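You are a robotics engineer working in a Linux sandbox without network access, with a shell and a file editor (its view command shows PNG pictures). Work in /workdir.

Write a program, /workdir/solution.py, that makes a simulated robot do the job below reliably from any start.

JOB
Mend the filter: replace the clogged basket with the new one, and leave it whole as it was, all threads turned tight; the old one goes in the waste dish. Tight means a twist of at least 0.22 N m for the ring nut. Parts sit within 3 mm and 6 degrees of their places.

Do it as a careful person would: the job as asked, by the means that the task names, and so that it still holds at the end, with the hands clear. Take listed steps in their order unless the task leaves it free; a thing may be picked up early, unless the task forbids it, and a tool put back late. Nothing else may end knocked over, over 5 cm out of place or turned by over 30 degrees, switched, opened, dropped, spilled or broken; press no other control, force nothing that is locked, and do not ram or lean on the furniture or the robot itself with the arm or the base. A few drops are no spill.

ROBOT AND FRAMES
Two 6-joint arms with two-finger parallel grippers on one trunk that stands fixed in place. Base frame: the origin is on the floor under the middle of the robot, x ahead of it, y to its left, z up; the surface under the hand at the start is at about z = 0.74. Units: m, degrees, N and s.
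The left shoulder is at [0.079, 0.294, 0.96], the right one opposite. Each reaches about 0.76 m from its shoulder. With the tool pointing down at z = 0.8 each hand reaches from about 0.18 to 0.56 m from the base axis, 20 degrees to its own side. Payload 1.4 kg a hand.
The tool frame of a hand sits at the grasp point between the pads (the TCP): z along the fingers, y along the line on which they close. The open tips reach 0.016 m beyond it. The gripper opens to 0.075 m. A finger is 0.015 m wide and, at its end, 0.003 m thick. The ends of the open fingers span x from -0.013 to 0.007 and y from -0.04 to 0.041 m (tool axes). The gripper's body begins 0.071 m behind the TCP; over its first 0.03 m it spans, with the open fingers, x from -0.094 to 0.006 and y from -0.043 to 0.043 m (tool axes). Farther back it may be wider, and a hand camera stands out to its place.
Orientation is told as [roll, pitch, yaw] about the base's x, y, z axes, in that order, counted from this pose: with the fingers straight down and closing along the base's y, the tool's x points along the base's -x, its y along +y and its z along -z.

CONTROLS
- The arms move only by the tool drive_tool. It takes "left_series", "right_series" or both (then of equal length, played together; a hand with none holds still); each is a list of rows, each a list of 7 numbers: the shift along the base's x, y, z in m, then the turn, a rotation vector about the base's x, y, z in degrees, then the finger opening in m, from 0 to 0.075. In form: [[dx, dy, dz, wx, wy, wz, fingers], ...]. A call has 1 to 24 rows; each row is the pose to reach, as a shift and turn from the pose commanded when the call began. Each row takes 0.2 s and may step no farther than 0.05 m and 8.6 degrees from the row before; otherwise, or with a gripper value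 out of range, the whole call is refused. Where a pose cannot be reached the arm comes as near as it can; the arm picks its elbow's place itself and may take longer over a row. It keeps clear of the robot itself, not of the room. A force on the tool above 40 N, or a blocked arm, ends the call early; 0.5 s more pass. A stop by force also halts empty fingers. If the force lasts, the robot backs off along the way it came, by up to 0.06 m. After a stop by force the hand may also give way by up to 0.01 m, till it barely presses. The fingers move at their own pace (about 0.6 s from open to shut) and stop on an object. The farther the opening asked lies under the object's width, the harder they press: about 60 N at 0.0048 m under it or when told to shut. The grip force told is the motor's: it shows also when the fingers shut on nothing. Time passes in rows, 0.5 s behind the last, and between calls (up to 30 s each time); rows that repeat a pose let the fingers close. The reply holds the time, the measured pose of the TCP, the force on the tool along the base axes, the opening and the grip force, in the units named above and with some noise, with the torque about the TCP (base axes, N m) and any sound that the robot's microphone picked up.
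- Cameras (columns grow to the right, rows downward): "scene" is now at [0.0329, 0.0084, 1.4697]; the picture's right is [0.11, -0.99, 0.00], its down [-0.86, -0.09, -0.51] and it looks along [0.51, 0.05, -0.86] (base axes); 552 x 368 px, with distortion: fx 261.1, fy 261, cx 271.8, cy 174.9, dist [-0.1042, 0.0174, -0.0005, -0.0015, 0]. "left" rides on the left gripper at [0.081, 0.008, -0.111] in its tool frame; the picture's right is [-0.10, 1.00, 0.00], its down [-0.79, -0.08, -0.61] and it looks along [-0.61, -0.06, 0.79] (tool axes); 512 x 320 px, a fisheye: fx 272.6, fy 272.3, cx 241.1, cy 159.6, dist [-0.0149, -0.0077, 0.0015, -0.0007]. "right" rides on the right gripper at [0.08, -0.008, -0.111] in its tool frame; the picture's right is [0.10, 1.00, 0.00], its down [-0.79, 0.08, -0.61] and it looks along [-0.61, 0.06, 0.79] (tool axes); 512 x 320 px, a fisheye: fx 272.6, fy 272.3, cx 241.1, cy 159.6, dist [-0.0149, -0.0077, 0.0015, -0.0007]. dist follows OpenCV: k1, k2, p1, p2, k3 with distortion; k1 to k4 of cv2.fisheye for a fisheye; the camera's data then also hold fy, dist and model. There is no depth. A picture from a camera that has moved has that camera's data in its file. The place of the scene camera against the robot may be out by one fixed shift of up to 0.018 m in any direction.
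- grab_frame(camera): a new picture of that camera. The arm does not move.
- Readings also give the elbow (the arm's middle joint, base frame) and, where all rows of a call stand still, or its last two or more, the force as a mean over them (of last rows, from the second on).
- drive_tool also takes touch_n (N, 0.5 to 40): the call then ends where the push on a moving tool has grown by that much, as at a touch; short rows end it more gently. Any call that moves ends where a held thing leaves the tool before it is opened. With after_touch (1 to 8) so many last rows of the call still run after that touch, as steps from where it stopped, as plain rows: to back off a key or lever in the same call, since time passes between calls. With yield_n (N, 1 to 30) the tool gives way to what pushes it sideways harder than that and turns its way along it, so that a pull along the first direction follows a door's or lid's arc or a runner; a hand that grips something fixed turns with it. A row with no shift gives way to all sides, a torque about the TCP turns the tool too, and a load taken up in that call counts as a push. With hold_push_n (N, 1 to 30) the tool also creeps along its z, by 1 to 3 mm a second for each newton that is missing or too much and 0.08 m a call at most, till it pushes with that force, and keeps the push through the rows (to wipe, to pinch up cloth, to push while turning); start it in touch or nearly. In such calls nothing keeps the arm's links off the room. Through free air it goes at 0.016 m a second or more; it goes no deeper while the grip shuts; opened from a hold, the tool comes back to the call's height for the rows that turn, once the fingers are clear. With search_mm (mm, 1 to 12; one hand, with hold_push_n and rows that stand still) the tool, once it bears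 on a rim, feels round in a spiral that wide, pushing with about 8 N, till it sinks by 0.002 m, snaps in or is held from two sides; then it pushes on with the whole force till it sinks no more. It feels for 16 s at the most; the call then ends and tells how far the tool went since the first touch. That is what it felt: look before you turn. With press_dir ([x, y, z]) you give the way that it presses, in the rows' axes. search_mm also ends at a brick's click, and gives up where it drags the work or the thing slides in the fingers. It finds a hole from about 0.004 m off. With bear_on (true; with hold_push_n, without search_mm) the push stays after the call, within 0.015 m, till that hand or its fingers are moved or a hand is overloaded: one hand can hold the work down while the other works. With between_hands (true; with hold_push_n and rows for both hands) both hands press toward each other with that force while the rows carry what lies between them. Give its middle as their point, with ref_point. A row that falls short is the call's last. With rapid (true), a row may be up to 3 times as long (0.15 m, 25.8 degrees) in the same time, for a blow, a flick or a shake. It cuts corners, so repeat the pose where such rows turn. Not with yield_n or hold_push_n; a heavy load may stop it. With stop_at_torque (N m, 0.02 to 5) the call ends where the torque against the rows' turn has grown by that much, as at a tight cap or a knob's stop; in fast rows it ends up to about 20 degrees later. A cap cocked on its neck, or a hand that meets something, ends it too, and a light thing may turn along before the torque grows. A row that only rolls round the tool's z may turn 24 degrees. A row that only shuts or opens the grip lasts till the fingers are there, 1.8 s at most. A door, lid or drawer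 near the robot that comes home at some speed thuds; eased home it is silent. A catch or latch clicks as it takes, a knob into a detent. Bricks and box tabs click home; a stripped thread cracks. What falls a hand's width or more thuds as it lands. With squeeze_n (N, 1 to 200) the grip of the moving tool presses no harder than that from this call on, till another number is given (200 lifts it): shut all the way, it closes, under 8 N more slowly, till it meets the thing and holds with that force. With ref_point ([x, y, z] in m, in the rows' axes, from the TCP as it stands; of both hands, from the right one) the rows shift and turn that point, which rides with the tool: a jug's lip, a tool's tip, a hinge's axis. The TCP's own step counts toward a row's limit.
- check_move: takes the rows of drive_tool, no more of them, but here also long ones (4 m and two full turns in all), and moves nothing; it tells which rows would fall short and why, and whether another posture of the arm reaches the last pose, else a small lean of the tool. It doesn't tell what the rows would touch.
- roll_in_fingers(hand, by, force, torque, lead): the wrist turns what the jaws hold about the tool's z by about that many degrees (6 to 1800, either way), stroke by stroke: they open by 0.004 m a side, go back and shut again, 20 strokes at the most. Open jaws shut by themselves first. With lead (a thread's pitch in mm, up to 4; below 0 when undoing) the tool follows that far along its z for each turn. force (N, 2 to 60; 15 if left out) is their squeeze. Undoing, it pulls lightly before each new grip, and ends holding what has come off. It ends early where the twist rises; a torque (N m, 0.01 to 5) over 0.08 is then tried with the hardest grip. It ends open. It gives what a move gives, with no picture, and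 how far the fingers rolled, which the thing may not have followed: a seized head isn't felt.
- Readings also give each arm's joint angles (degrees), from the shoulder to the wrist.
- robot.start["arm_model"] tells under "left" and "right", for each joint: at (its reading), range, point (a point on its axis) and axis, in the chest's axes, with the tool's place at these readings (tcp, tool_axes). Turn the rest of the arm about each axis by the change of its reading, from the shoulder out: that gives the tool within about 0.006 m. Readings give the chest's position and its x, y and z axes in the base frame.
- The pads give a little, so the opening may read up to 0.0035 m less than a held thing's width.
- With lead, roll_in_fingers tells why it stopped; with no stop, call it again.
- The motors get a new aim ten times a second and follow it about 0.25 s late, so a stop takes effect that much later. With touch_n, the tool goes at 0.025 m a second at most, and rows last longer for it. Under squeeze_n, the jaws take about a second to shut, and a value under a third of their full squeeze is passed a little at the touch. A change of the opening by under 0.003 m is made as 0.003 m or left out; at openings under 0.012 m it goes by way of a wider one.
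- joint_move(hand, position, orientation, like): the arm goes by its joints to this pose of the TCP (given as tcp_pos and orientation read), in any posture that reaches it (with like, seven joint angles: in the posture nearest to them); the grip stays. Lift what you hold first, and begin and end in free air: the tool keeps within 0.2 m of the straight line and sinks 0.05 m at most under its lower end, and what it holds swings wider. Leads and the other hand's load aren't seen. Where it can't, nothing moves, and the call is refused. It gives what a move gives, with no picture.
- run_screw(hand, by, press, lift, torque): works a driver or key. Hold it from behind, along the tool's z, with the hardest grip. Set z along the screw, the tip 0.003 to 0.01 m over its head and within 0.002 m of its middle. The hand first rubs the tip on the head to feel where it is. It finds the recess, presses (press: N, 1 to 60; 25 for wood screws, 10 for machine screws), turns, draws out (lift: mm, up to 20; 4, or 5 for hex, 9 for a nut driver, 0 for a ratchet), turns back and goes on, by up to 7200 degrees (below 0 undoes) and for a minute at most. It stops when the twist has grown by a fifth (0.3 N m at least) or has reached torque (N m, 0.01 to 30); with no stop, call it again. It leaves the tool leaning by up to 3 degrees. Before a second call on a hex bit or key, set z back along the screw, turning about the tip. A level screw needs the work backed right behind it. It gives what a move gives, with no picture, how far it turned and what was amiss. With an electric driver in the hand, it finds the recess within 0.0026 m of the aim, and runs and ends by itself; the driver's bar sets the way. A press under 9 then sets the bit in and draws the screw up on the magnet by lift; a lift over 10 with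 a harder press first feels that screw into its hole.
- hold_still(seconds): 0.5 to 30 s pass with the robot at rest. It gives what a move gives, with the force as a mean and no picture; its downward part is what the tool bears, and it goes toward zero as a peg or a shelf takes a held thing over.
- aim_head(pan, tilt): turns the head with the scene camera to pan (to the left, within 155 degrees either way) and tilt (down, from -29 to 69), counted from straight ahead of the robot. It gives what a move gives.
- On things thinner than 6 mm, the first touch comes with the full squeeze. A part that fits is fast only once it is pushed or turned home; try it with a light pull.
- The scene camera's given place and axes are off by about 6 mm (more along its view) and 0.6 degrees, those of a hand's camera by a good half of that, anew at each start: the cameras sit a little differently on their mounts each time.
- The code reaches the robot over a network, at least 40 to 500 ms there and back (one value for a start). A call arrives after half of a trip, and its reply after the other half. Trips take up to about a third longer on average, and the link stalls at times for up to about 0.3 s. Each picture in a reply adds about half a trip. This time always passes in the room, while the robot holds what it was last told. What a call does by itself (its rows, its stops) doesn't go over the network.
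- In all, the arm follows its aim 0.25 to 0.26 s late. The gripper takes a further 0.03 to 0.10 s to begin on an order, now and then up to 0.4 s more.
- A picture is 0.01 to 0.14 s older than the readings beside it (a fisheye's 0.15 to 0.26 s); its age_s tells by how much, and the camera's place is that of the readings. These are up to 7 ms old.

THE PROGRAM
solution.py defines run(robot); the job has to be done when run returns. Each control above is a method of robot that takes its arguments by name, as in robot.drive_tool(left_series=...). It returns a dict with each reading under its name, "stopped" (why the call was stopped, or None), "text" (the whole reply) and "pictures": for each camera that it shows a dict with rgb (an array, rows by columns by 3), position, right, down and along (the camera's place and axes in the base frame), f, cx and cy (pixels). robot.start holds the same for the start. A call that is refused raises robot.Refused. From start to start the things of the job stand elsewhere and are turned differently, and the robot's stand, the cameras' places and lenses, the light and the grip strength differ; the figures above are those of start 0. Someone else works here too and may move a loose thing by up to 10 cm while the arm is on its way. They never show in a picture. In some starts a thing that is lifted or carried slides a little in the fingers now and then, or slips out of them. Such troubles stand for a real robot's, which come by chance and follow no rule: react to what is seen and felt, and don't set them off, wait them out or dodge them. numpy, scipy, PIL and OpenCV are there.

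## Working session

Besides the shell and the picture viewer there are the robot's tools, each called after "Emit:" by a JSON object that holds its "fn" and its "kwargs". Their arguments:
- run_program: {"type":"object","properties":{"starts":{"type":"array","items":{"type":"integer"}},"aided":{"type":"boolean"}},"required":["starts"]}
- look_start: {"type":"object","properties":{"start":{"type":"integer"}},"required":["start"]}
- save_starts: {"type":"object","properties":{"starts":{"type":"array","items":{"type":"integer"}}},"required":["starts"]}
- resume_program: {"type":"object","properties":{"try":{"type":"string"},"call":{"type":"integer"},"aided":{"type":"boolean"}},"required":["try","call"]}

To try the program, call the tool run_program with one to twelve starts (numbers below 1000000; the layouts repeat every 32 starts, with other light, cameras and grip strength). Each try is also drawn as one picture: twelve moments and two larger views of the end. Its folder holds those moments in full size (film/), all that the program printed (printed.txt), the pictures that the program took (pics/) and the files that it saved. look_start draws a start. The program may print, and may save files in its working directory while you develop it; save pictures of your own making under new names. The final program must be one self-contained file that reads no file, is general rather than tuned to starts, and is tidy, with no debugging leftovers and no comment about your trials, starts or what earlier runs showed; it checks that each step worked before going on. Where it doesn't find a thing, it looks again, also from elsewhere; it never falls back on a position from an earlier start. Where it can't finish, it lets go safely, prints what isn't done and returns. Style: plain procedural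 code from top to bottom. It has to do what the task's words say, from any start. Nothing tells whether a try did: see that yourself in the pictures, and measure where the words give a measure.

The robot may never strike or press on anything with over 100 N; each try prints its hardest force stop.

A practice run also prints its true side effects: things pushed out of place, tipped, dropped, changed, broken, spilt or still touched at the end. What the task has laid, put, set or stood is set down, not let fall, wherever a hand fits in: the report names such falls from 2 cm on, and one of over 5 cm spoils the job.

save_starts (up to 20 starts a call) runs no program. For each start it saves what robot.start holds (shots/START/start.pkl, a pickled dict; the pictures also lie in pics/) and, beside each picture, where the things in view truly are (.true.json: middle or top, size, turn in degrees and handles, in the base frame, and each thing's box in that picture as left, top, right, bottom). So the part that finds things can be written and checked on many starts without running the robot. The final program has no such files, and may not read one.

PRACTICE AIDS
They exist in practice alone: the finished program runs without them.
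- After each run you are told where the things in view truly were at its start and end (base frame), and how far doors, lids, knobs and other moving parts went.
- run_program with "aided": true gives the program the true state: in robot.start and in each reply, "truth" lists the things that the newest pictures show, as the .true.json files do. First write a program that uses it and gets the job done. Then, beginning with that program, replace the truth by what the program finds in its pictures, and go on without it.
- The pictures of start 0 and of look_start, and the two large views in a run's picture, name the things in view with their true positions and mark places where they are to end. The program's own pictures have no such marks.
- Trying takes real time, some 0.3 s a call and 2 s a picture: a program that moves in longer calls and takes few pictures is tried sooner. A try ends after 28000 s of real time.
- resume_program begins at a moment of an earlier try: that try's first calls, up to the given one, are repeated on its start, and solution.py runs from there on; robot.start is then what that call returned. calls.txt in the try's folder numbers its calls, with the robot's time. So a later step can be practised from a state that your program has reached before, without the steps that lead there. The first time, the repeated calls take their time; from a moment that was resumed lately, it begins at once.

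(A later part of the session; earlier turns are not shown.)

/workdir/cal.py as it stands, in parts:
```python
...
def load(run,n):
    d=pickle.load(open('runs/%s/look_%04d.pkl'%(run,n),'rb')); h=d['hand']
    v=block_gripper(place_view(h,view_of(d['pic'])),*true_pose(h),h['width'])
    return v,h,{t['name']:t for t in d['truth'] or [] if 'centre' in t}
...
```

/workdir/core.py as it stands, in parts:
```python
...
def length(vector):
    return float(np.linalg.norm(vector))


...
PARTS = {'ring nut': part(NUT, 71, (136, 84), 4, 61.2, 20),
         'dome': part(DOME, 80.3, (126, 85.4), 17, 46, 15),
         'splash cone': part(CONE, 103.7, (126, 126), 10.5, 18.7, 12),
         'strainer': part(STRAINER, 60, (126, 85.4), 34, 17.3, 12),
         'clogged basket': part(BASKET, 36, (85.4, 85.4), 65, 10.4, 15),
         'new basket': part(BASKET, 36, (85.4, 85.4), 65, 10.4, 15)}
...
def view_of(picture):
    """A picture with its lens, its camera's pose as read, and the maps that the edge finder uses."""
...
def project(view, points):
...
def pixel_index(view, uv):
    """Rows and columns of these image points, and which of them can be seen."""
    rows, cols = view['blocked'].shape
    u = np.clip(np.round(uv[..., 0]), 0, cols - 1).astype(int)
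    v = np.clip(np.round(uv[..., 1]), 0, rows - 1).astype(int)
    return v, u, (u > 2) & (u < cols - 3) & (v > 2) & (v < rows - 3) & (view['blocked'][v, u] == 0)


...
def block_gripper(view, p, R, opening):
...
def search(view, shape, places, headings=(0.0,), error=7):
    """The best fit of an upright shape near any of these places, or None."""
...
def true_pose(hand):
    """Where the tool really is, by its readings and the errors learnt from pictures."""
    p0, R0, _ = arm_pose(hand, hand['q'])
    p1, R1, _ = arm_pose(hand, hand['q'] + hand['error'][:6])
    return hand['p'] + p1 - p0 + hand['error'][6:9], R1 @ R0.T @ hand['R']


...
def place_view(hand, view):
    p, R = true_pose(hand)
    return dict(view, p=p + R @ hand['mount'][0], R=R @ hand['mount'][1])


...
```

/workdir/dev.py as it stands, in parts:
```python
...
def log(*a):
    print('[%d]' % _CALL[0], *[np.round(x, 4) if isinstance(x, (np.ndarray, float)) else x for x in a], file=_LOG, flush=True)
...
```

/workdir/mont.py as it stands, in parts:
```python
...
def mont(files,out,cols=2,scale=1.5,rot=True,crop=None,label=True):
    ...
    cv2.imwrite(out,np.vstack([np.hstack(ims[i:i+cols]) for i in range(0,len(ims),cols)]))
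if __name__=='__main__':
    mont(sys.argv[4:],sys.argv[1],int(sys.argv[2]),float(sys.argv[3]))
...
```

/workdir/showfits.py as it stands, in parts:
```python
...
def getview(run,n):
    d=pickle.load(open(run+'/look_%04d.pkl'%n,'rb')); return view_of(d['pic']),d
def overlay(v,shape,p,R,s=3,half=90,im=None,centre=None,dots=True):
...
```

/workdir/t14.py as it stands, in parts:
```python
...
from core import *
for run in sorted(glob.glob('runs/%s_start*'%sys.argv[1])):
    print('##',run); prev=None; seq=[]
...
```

Emit:
{"fn": "run_program", "kwargs": {"starts": [13,14,15,16,17,18,19,20,21,22], "aided": true}}

```text
start 13: the program ran to its end; ended at 396 s after 199 calls; force stops 0; side effects: sf clogged was dropped, not set down; picture: runs/020_start13/film.png
truly, at the start (base frame, m): suction filter unit middle [0.496, 0.03, 0.783], turned -116.0 degrees; new basket middle [0.434, 0.26, 0.791], turned -78.0 degrees; coarse strainer middle [0.496, 0.03, 0.822], turned -116.0 degrees; splash cone middle [0.496, 0.03, 0.853], turned -116.0 degrees; filter dome middle [0.496, 0.03, 0.848], turned -116.0 degrees; ring nut middle [0.496, 0.03, 0.816], turned -116.0 degrees; waste dish top [0.419, -0.261, 0.746], turned -124.0 degrees; blue spares tray middle [0.425, 0.242, 0.745], turned -73.0 degrees; waste dish middle [0.419, -0.261, 0.753], turned -124.0 degrees
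truly, at the end (base frame, m):

start 14: the program ran to its end; ended at 394 s after 198 calls; force stops 0; side effects: sf clogged was dropped, not set down; picture: runs/020_start14/film.png
truly, at the start (base frame, m): suction filter unit middle [0.506, 0.029, 0.783], turned -140.0 degrees; new basket middle [0.487, 0.263, 0.791], turned 51.0 degrees; coarse strainer middle [0.506, 0.029, 0.822], turned -140.0 degrees; splash cone middle [0.506, 0.029, 0.853], turned -140.0 degrees; filter dome middle [0.506, 0.029, 0.848], turned -140.0 degrees; ring nut middle [0.506, 0.029, 0.816], turned -140.0 degrees; waste dish top [0.512, -0.199, 0.746], turned -89.0 degrees; waste dish middle [0.512, -0.199, 0.753], turned -89.0 degrees; blue spares tray middle [0.484, 0.297, 0.745], turned -62.0 degrees
truly, at the end (base frame, m): suction filter unit middle [0.503, 0.031, 0.783], turned -134.0 degrees; new basket middle [0.473, 0.254, 0.791], turned 77.0 degrees; coarse strainer middle [0.562, 0.117, 0.753], turned -101.0 degrees; splash cone middle [0.525, 0.102, 0.78], turned 178.0 degrees; seal ring middle [0.503, 0.031, 0.817], turned -138.0 degrees; filter dome middle [0.474, 0.322, 0.771], turned -87.0 degrees; ring nut middle [0.573, 0.327, 0.751], turned -33.0 degrees; clogged basket middle [0.502, 0.265, 0.755], turned -144.0 degrees; waste dish top [0.512, -0.199, 0.746], turned -89.0 degrees; blue spares tray middle [0.484, 0.297, 0.745], turned -62.0 degrees; waste dish middle [0.512, -0.199, 0.753], turned -89.0 degrees

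start 15: the program ran to its end; ended at 340 s after 195 calls; force stops 0; side effects: sf clogged was dropped, not set down; picture: runs/020_start15/film.png
truly, at the start (base frame, m): suction filter unit middle [0.494, 0.152, 0.783], turned -96.0 degrees; new basket middle [0.477, 0.361, 0.791], turned -50.0 degrees; coarse strainer middle [0.494, 0.152, 0.822], turned -96.0 degrees; splash cone middle [0.494, 0.152, 0.853], turned -97.0 degrees; filter dome middle [0.494, 0.152, 0.848], turned -96.0 degrees; ring nut middle [0.494, 0.152, 0.816], turned -96.0 degrees; waste dish top [0.495, -0.125, 0.746], turned -85.0 degrees; waste dish middle [0.495, -0.125, 0.753], turned -85.0 degrees; blue spares tray middle [0.465, 0.372, 0.745], turned -117.0 degrees
truly, at the end (base frame, m): suction filter unit middle [0.494, 0.152, 0.783], turned -96.0 degrees; new basket middle [0.477, 0.361, 0.791], turned -50.0 degrees; coarse strainer middle [0.542, 0.436, 0.762], turned -59.0 degrees; splash cone middle [0.519, 0.281, 0.75], turned -80.0 degrees; seal ring middle [0.494, 0.152, 0.817], turned -96.0 degrees; filter dome middle [0.63, 0.646, 0.767], turned -58.0 degrees; ring nut middle [0.608, 0.35, 0.751], turned -57.0 degrees; clogged basket middle [0.651, 0.192, 0.753], turned -5.0 degrees; waste dish top [0.495, -0.125, 0.746], turned -85.0 degrees; blue spares tray middle [0.465, 0.372, 0.745], turned -117.0 degrees

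start 16: the program ran to its end; ended at 355 s after 210 calls; force stops 0; side effects: sf clogged was dropped, not set down; picture: runs/020_start16/film.png
truly, at the start (base frame, m): suction filter unit middle [0.522, 0.068, 0.783], turned -86.0 degrees; new basket middle [0.52, 0.306, 0.791], turned 52.0 degrees; coarse strainer middle [0.522, 0.068, 0.822], turned -86.0 degrees; splash cone middle [0.522, 0.068, 0.853], turned -86.0 degrees; filter dome middle [0.522, 0.068, 0.848], turned -86.0 degrees; ring nut middle [0.522, 0.068, 0.816], turned -86.0 degrees; waste dish top [0.562, -0.195, 0.746], turned -101.0 degrees; waste dish middle [0.562, -0.195, 0.753], turned -101.0 degrees; blue spares tray middle [0.542, 0.288, 0.745], turned -107.0 degrees
truly, at the end (base frame, m): suction filter unit middle [0.522, 0.068, 0.783], turned -86.0 degrees; new basket middle [0.518, 0.312, 0.791], turned 56.0 degrees; coarse strainer middle [0.55, 0.283, 0.768], turned -54.0 degrees; splash cone middle [0.522, 0.203, 0.75], turned -13.0 degrees; seal ring middle [0.522, 0.068, 0.817], turned -86.0 degrees; filter dome middle [0.387, 0.32, 0.765], turned 69.0 degrees; ring nut middle [0.557, 0.278, 0.76], turned 20.0 degrees; clogged basket middle [0.551, 0.435, 0.753], turned -9.0 degrees; waste dish top [0.562, -0.195, 0.746], turned -101.0 degrees; blue spares tray middle [0.542, 0.288, 0.745], turned -107.0 degrees

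start 17: the program ran to its end; ended at 336 s after 192 calls; force stops 0; side effects: sf clogged was dropped, not set down; picture: runs/020_start17/film.png
truly, at the start (base frame, m): suction filter unit middle [0.49, 0.1, 0.783], turned -122.0 degrees; new basket middle [0.549, 0.375, 0.791], turned -5.0 degrees; coarse strainer middle [0.49, 0.1, 0.822], turned -122.0 degrees; splash cone middle [0.49, 0.1, 0.853], turned -122.0 degrees; filter dome middle [0.49, 0.1, 0.848], turned -122.0 degrees; ring nut middle [0.49, 0.1, 0.816], turned -122.0 degrees; waste dish top [0.55, -0.13, 0.746], turned -67.0 degrees; waste dish middle [0.55, -0.13, 0.753], turned -67.0 degrees; blue spares tray middle [0.555, 0.396, 0.745], turned -122.0 degrees
truly, at the end (base frame, m): suction filter unit middle [0.49, 0.101, 0.783], turned -122.0 degrees; new basket middle [0.549, 0.375, 0.791], turned -5.0 degrees; coarse strainer middle [0.502, 0.157, 0.794], turned -110.0 degrees; splash cone middle [0.499, 0.182, 0.78], turned -101.0 degrees; seal ring middle [0.49, 0.101, 0.817], turned -122.0 degrees; filter dome middle [0.558, 0.251, 0.767], turned -92.0 degrees; ring nut middle [0.499, 0.412, 0.761], turned 70.0 degrees; clogged basket middle [0.371, 0.195, 0.753], turned 102.0 degrees; waste dish top [0.55, -0.13, 0.746], turned -67.0 degrees; blue spares tray middle [0.555, 0.396, 0.745], turned -122.0 degrees

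start 18: the program ran to its end; ended at 411 s after 203 calls; force stops 0; side effects: sf dome on the floor; sf clogged was dropped, not set down; picture: runs/020_start18/film.png
truly, at the start (base frame, m): suction filter unit middle [0.483, 0.093, 0.783], turned -94.0 degrees; new basket middle [0.421, 0.354, 0.791], turned -130.0 degrees; coarse strainer middle [0.483, 0.093, 0.822], turned -94.0 degrees; splash cone middle [0.483, 0.093, 0.853], turned -94.0 degrees; filter dome middle [0.483, 0.093, 0.848], turned -94.0 degrees; ring nut middle [0.483, 0.093, 0.816], turned -94.0 degrees; waste dish top [0.435, -0.168, 0.746], turned -73.0 degrees; waste dish middle [0.435, -0.168, 0.753], turned -73.0 degrees; blue spares tray middle [0.43, 0.33, 0.745], turned -84.0 degrees; suction filter leaflet middle [0.693, 0.164, 0.873], turned -85.0 degrees
truly, at the end (base frame, m): suction filter unit middle [0.483, 0.093, 0.783], turned -94.0 degrees; new basket middle [0.42, 0.354, 0.791], turned -133.0 degrees; coarse strainer middle [0.366, 0.56, 0.753], turned -152.0 degrees; splash cone middle [0.479, 0.437, 0.752], turned 176.0 degrees; seal ring middle [0.483, 0.093, 0.817], turned -94.0 degrees; filter dome middle [0.368, 0.607, 0.027], turned -86.0 degrees; ring nut middle [0.485, 0.441, 0.751], turned 113.0 degrees; clogged basket middle [0.416, 0.27, 0.757], turned -8.0 degrees; waste dish top [0.435, -0.168, 0.746], turned -73.0 degrees; blue spares tray middle [0.43, 0.33, 0.745], turned -84.0 degrees; waste dish middle [0.435, -0.168, 0.753], turned -73.0 degrees

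start 19: the program ran to its end; ended at 322 s after 191 calls; force stops 0; side effects: sf clogged was dropped, not set down; picture: runs/020_start19/film.png
truly, at the start (base frame, m): suction filter unit middle [0.484, 0.172, 0.783], turned -96.0 degrees; new basket middle [0.395, 0.406, 0.791], turned -161.0 degrees; coarse strainer middle [0.484, 0.172, 0.822], turned -96.0 degrees; splash cone middle [0.484, 0.172, 0.853], turned -96.0 degrees; filter dome middle [0.484, 0.172, 0.848], turned -96.0 degrees; ring nut middle [0.484, 0.172, 0.816], turned -96.0 degrees; waste dish top [0.411, -0.074, 0.746], turned -60.0 degrees; waste dish middle [0.411, -0.074, 0.753], turned -60.0 degrees; blue spares tray middle [0.41, 0.39, 0.745], turned -67.0 degrees
truly, at the end (base frame, m): suction filter unit middle [0.482, 0.171, 0.783], turned -97.0 degrees; new basket middle [0.395, 0.406, 0.791], turned -161.0 degrees; coarse strainer middle [0.504, 0.272, 0.762], turned -82.0 degrees; splash cone middle [0.435, 0.326, 0.752], turned -66.0 degrees; seal ring middle [0.482, 0.171, 0.817], turned -97.0 degrees; filter dome middle [0.615, 0.413, 0.765], turned -58.0 degrees; ring nut middle [0.514, 0.387, 0.751], turned -35.0 degrees; clogged basket middle [0.585, 0.202, 0.765], turned -124.0 degrees; waste dish top [0.411, -0.074, 0.746], turned -60.0 degrees; blue spares tray middle [0.41, 0.39, 0.745], turned -67.0 degrees

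start 20: the program ran to its end; ended at 314 s after 188 calls; force stops 0; side effects: sf clogged was dropped, not set down; picture: runs/020_start20/film.png
truly, at the start (base frame, m): suction filter unit middle [0.502, 0.11, 0.783], turned -32.0 degrees; new basket middle [0.521, 0.377, 0.791], turned -69.0 degrees; coarse strainer middle [0.502, 0.11, 0.822], turned -32.0 degrees; splash cone middle [0.502, 0.11, 0.853], turned -32.0 degrees; filter dome middle [0.502, 0.11, 0.848], turned -32.0 degrees; ring nut middle [0.502, 0.11, 0.816], turned -32.0 degrees; waste dish top [0.493, -0.107, 0.746], turned -75.0 degrees; waste dish middle [0.493, -0.107, 0.753], turned -75.0 degrees; blue spares tray middle [0.549, 0.392, 0.745], turned -82.0 degrees
truly, at the end (base frame, m): suction filter unit middle [0.502, 0.11, 0.783], turned -32.0 degrees; new basket middle [0.532, 0.395, 0.791], turned -27.0 degrees; coarse strainer middle [0.477, 0.246, 0.762], turned -15.0 degrees; splash cone middle [0.525, 0.244, 0.752], turned 105.0 degrees; seal ring middle [0.502, 0.11, 0.817], turned -32.0 degrees; filter dome middle [0.529, 0.357, 0.778], turned -2.0 degrees; ring nut middle [0.482, 0.241, 0.751], turned -114.0 degrees; clogged basket middle [0.6, 0.28, 0.753], turned -26.0 degrees; waste dish top [0.493, -0.107, 0.746], turned -75.0 degrees; blue spares tray middle [0.549, 0.392, 0.745], turned -82.0 degrees

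start 21: the program ran to its end; ended at 337 s after 201 calls; force stops 0; side effects: sf clogged was dropped, not set down; picture: runs/020_start21/film.png
truly, at the start (base frame, m): suction filter unit middle [0.472, 0.138, 0.783], turned -92.0 degrees; new basket middle [0.564, 0.348, 0.791], turned -119.0 degrees; coarse strainer middle [0.472, 0.138, 0.822], turned -92.0 degrees; splash cone middle [0.472, 0.138, 0.853], turned -92.0 degrees; filter dome middle [0.472, 0.138, 0.848], turned -92.0 degrees; ring nut middle [0.472, 0.138, 0.816], turned -92.0 degrees; waste dish top [0.533, -0.127, 0.746], turned -92.0 degrees; waste dish middle [0.533, -0.127, 0.753], turned -92.0 degrees; blue spares tray middle [0.574, 0.314, 0.745], turned -91.0 degrees
truly, at the end (base frame, m): suction filter unit middle [0.472, 0.138, 0.783], turned -92.0 degrees; new basket middle [0.573, 0.359, 0.794], turned -112.0 degrees; coarse strainer middle [0.534, 0.262, 0.76], turned -19.0 degrees; splash cone middle [0.454, 0.307, 0.752], turned -108.0 degrees; seal ring middle [0.471, 0.138, 0.817], turned -95.0 degrees; filter dome middle [0.552, 0.312, 0.77], turned 138.0 degrees; ring nut middle [0.492, 0.415, 0.751], turned 30.0 degrees; clogged basket middle [0.438, 0.296, 0.753], turned 58.0 degrees; waste dish top [0.533, -0.127, 0.746], turned -92.0 degrees; blue spares tray middle [0.574, 0.314, 0.745], turned -91.0 degrees

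start 22: the program ran to its end; ended at 317 s after 188 calls; force stops 0; side effects: sf clogged was dropped, not set down; picture: runs/020_start22/film.png
truly, at the start (base frame, m): suction filter unit middle [0.44, 0.204, 0.783], turned -128.0 degrees; new basket middle [0.559, 0.345, 0.791], turned -17.0 degrees; coarse strainer middle [0.44, 0.204, 0.822], turned -128.0 degrees; splash cone middle [0.44, 0.204, 0.853], turned -128.0 degrees; filter dome middle [0.44, 0.204, 0.848], turned -128.0 degrees; ring nut middle [0.44, 0.204, 0.816], turned -128.0 degrees; waste dish top [0.538, -0.122, 0.746], turned -125.0 degrees; blue spares tray middle [0.577, 0.377, 0.745], turned -94.0 degrees; waste dish middle [0.538, -0.122, 0.753], turned -125.0 degrees
truly, at the end (base frame, m): suction filter unit middle [0.44, 0.204, 0.783], turned -128.0 degrees; new basket middle [0.559, 0.345, 0.791], turned -17.0 degrees; coarse strainer middle [0.472, 0.327, 0.762], turned -105.0 degrees; splash cone middle [0.464, 0.421, 0.75], turned -101.0 degrees; seal ring middle [0.44, 0.204, 0.817], turned -128.0 degrees; filter dome middle [0.536, 0.264, 0.765], turned -127.0 degrees; ring nut middle [0.338, 0.386, 0.751], turned -26.0 degrees; clogged basket middle [0.396, 0.379, 0.753], turned -172.0 degrees; waste dish top [0.538, -0.122, 0.746], turned -125.0 degrees; blue spares tray middle [0.577, 0.377, 0.745], turned -94.0 degrees
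```

```bash
cd /workdir; for d in runs/020*; do echo "## $d"; python3 - $d <<'EOF'
import sys,re
L=open(sys.argv[1]+'/log.txt').read().split('\n')
cur=None
for i,l in enumerate(L):
    if 'DROP' in l:
        m=re.search(r'DROP (.*?) ([0-9.]+) from \[(.*?)\] at \[(.*?)\] end \[(.*?)\]',l); name=m.group(1)
        at=[round(float(x)) for x in m.group(4).split()]; fr=[round(float(x)) for x in m.group(3).split()]
        ts=[x for x in L[i:i+16] if 'truth '+name in x]
        ts=[x.split('truth '+name)[1] for x in ts]
        print(l.split()[0],name,'from',fr[:2],'at',at[:2],'->',ts[0] if ts else None,'|',ts[-1] if ts and ts[-1]!=ts[0] else '')
    if 'AGAIN' in l or 'FAILED' in l or 'noview' in l: print(l)
EOF
done
```

```text
## runs/020_start13
[87] ring nut from [498, 38] at [488, 311] ->  [498. 367. 752.] -15.0 180 | 
[116] dome from [496, 37] at [511, 162] ->  [496.  30. 848.] -116.0 0 | 
[139] splash cone from [499, 40] at [510, 197] ->  [496.  30. 853.] -116.0 0 | 
[162] strainer from [495, 38] at [489, 287] ->  [496.  30. 822.] -116.0 0 | 
[188] clogged basket from [495, 37] at [502, 98] ->  [496.  30. 821.] -116.0 0 | 
## runs/020_start14
[88] ring nut from [504, 35] at [548, 292] ->  [573. 327. 751.] -33.0 0 | 
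[113] dome from [501, 36] at [525, 324] ->  [473. 302. 771.] -89.0 94 | 
[141] splash cone from [507, 36] at [526, 102] ->  [525. 102. 780.] 178.0 0 | 
[164] strainer from [508, 35] at [542, 197] ->  [562. 117. 753.] -101.0 101 | 
[187] clogged basket from [501, 37] at [543, 218] ->  [502. 265. 755.] -144.0 95 | 
## runs/020_start15
[87] ring nut from [494, 147] at [506, 203] ->  [594. 347. 751.] -52.0 0 | 
[109] dome from [493, 147] at [511, 427] ->  [630. 646. 767.] -58.0 0 | 
[135] splash cone from [491, 147] at [520, 263] ->  [519. 281. 750.] -80.0 0 | 
[161] strainer from [493, 146] at [513, 412] ->  [542. 436. 762.] -59.0 0 | 
[184] clogged basket from [493, 148] at [520, 354] ->  [651. 192. 753.] -5.0 101 | 
## runs/020_start16
[92] ring nut from [519, 73] at [535, 235] ->  [557. 276. 760.] 19.0 5 | 
[120] dome from [522, 71] at [537, 266] ->  [387. 320. 765.] 69.0 94 | 
[146] splash cone from [522, 75] at [539, 232] ->  [522. 203. 750.] -13.0 0 | 
[170] strainer from [522, 71] at [530, 290] ->  [550. 283. 768.] -54.0 0 | 
[199] clogged basket from [521, 74] at [521, 349] ->  [551. 435. 753.] -9.0 101 | 
## runs/020_start17
[85] ring nut from [492, 103] at [502, 411] ->  [499. 412. 761.] 70.0 20 | 
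[109] dome from [487, 102] at [515, 226] ->  [520. 236. 767.] -105.0 0 | 
[134] splash cone from [491, 103] at [490, 194] ->  [496. 175. 780.] -107.0 0 | 
[158] strainer from [492, 102] at [490, 136] ->  [502. 157. 794.] -110.0 66 | 
[181] clogged basket from [490, 103] at [484, 222] ->  [371. 195. 753.] 102.0 101 | 
## runs/020_start18
[90] ring nut from [479, 91] at [450, 370] ->  [468. 393. 758.] 111.0 13 | 
[113] dome from [477, 91] at [486, 233] ->  [368. 607.  27.] -86.0 0 | 
[142] splash cone from [479, 89] at [443, 376] ->  [476. 402. 752.] -158.0 160 | 
[165] strainer from [479, 89] at [427, 402] ->  [366. 560. 753.] -152.0 101 | 
[192] clogged basket from [479, 89] at [459, 350] ->  [416. 270. 757.] -8.0 106 | 
## runs/020_start19
[82] ring nut from [485, 177] at [484, 201] ->  [521. 355. 751.] -37.0 0 | 
[105] dome from [483, 178] at [490, 232] ->  [615. 413. 765.] -58.0 94 | 
[130] splash cone from [483, 177] at [499, 327] ->  [435. 326. 752.] -66.0 110 | 
[153] strainer from [485, 176] at [494, 260] ->  [504. 272. 762.] -82.0 0 | 
[180] clogged basket from [484, 176] at [491, 229] ->  [585. 202. 765.] -124.0 119 | 
## runs/020_start20
[82] ring nut from [505, 105] at [515, 331] ->  [482. 239. 751.] -114.0 180 | 
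[106] dome from [504, 104] at [524, 348] ->  [529. 357. 778.] -2.0 12 | 
[129] splash cone from [505, 103] at [496, 127] ->  [502. 109. 890.] -32.0 0 | 
[153] strainer from [502, 105] at [470, 230] ->  [477. 246. 762.] -15.0 0 | 
[177] clogged basket from [503, 105] at [549, 176] ->  [600. 280. 753.] -26.0 101 | 
## runs/020_start21
[94] ring nut from [471, 140] at [497, 376] ->  [492. 415. 751.] 30.0 0 | 
[117] dome from [468, 138] at [473, 159] ->  [552. 312. 770.] 139.0 94 | 
[145] splash cone from [472, 139] at [465, 164] ->  [452. 302. 752.] -102.0 110 | 
[168] strainer from [469, 138] at [464, 164] ->  [534. 262. 760.] -19.0 99 | 
[190] clogged basket from [469, 140] at [461, 224] ->  [438. 296. 753.] 58.0 101 | 
## runs/020_start22
[85] ring nut from [438, 207] at [479, 388] ->  [338. 386. 751.] -26.0 0 | 
[108] dome from [435, 207] at [443, 231] ->  [536. 264. 765.] -127.0 94 | 
[131] splash cone from [435, 207] at [480, 394] ->  [464. 421. 750.] -101.0 0 | 
[155] strainer from [436, 206] at [475, 335] ->  [472. 327. 762.] -105.0 0 | 
[177] clogged basket from [435, 206] at [463, 279] ->  [396. 379. 753.] -172.0 101 | 
```

```bash
cd /workdir && cat > t16.py <<'EOF'
import sys,pickle,cv2,numpy as np
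from mont import mont
ims=[]
for s in sys.argv[1:]:
    d=pickle.load(open('runs/020_start%s/scene_clogged_basket.pkl'%s,'rb'))
    im=d['pic']['rgb'][...,::-1][60:290,60:400]
    ims.append(cv2.resize(im,None,fx=2.4,fy=2.4,interpolation=cv2.INTER_CUBIC))
mont(ims,'tmp/a.png',2,1,rot=False)
EOF
python3 t16.py 14 15 17 19 20 21
```

```text
(no output)
```

View /workdir/tmp/a.png

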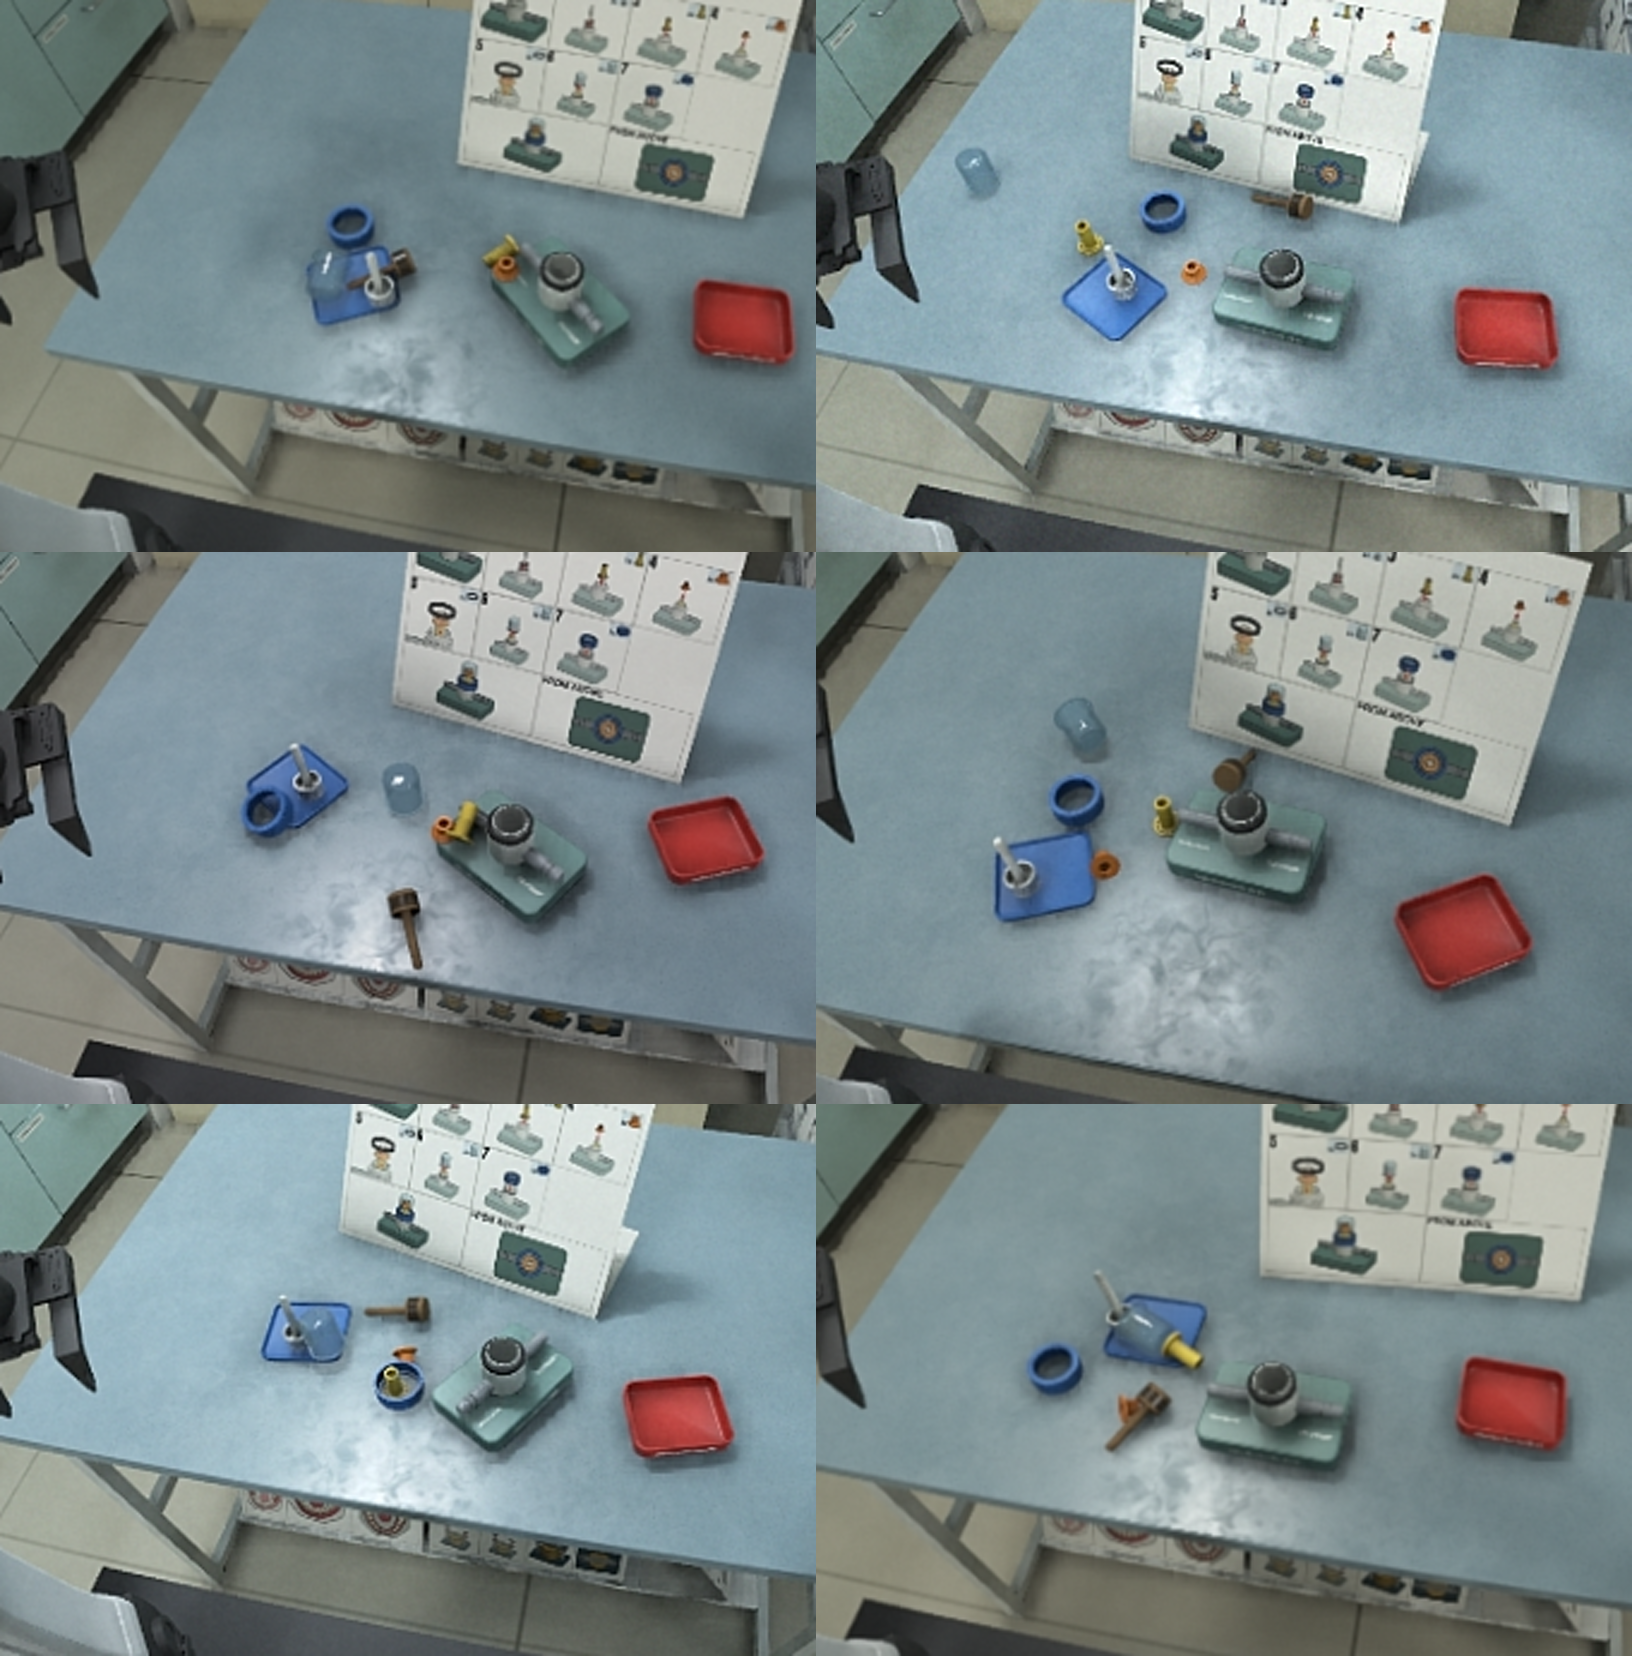

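```bash
cd /workdir && cat > drops.py <<'EOF'
import sys,re,glob,pickle
from core import *
from mont import mont
TN = {'dome': 'filter dome', 'strainer': 'coarse strainer'}
def loadlook(run,n):
    d=pickle.load(open(run+'/look_%04d.pkl'%n,'rb')); h=d['hand']
    v=place_view(h,view_of(d['pic'])); v=block_gripper(v,*true_pose(h),h['width'])
    return v,h,{t['name']:t for t in d['truth'] or [] if 'centre' in t}
def cases(pat='020'):
    out=[]
    for run in sorted(glob.glob('runs/%s_start*'%pat)):
        L=open(run+'/log.txt').read().split('\n')
        for name in PARTS:
            ns=[int(l[1:l.index(']')]) for l in L if l.endswith('VIEW '+name)]
            T=None
            for n in ns:
                T=loadlook(run,n)[2].get(TN.get(name,name)) or T
            if T and T['centre'][2]>0.7: out.append((run,name,ns,T))
    return out
if __name__=='__main__':
    ims=[]
    C=cases(); pickle.dump(C,open('tmp/cases.pkl','wb'))
    for run,name,ns,T in C:
        best=None
        for n in ns:
            v,h,_=loadlook(run,n); uv=project(v,np.array(T['centre']))
            if pixel_index(v,uv)[2]:
                d=length(v['p']-T['centre'])
                if best is None or d<best[0]: best=(d,v,uv,n)
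        if not best: print('unseen',run,name); continue
        d,v,uv,n=best
        im=cv2.getRectSubPix(v['rgb'],(100,100),tuple(map(float,uv)))[::-1,::-1,::-1]
        im=cv2.resize(im,None,fx=2,fy=2,interpolation=cv2.INTER_CUBIC)
        cv2.putText(im,'%s %d t%d d%d'%(run[-2:],n,T['tilt'],d*1e3),(3,14),0,0.45,(0,255,255),1); ims.append((name,im))
    ims.sort(key=lambda e:e[0])
    mont([i for _,i in ims],'tmp/a.png',8,1,rot=False)
EOF
python3 drops.py
```

```text
(no output)
```

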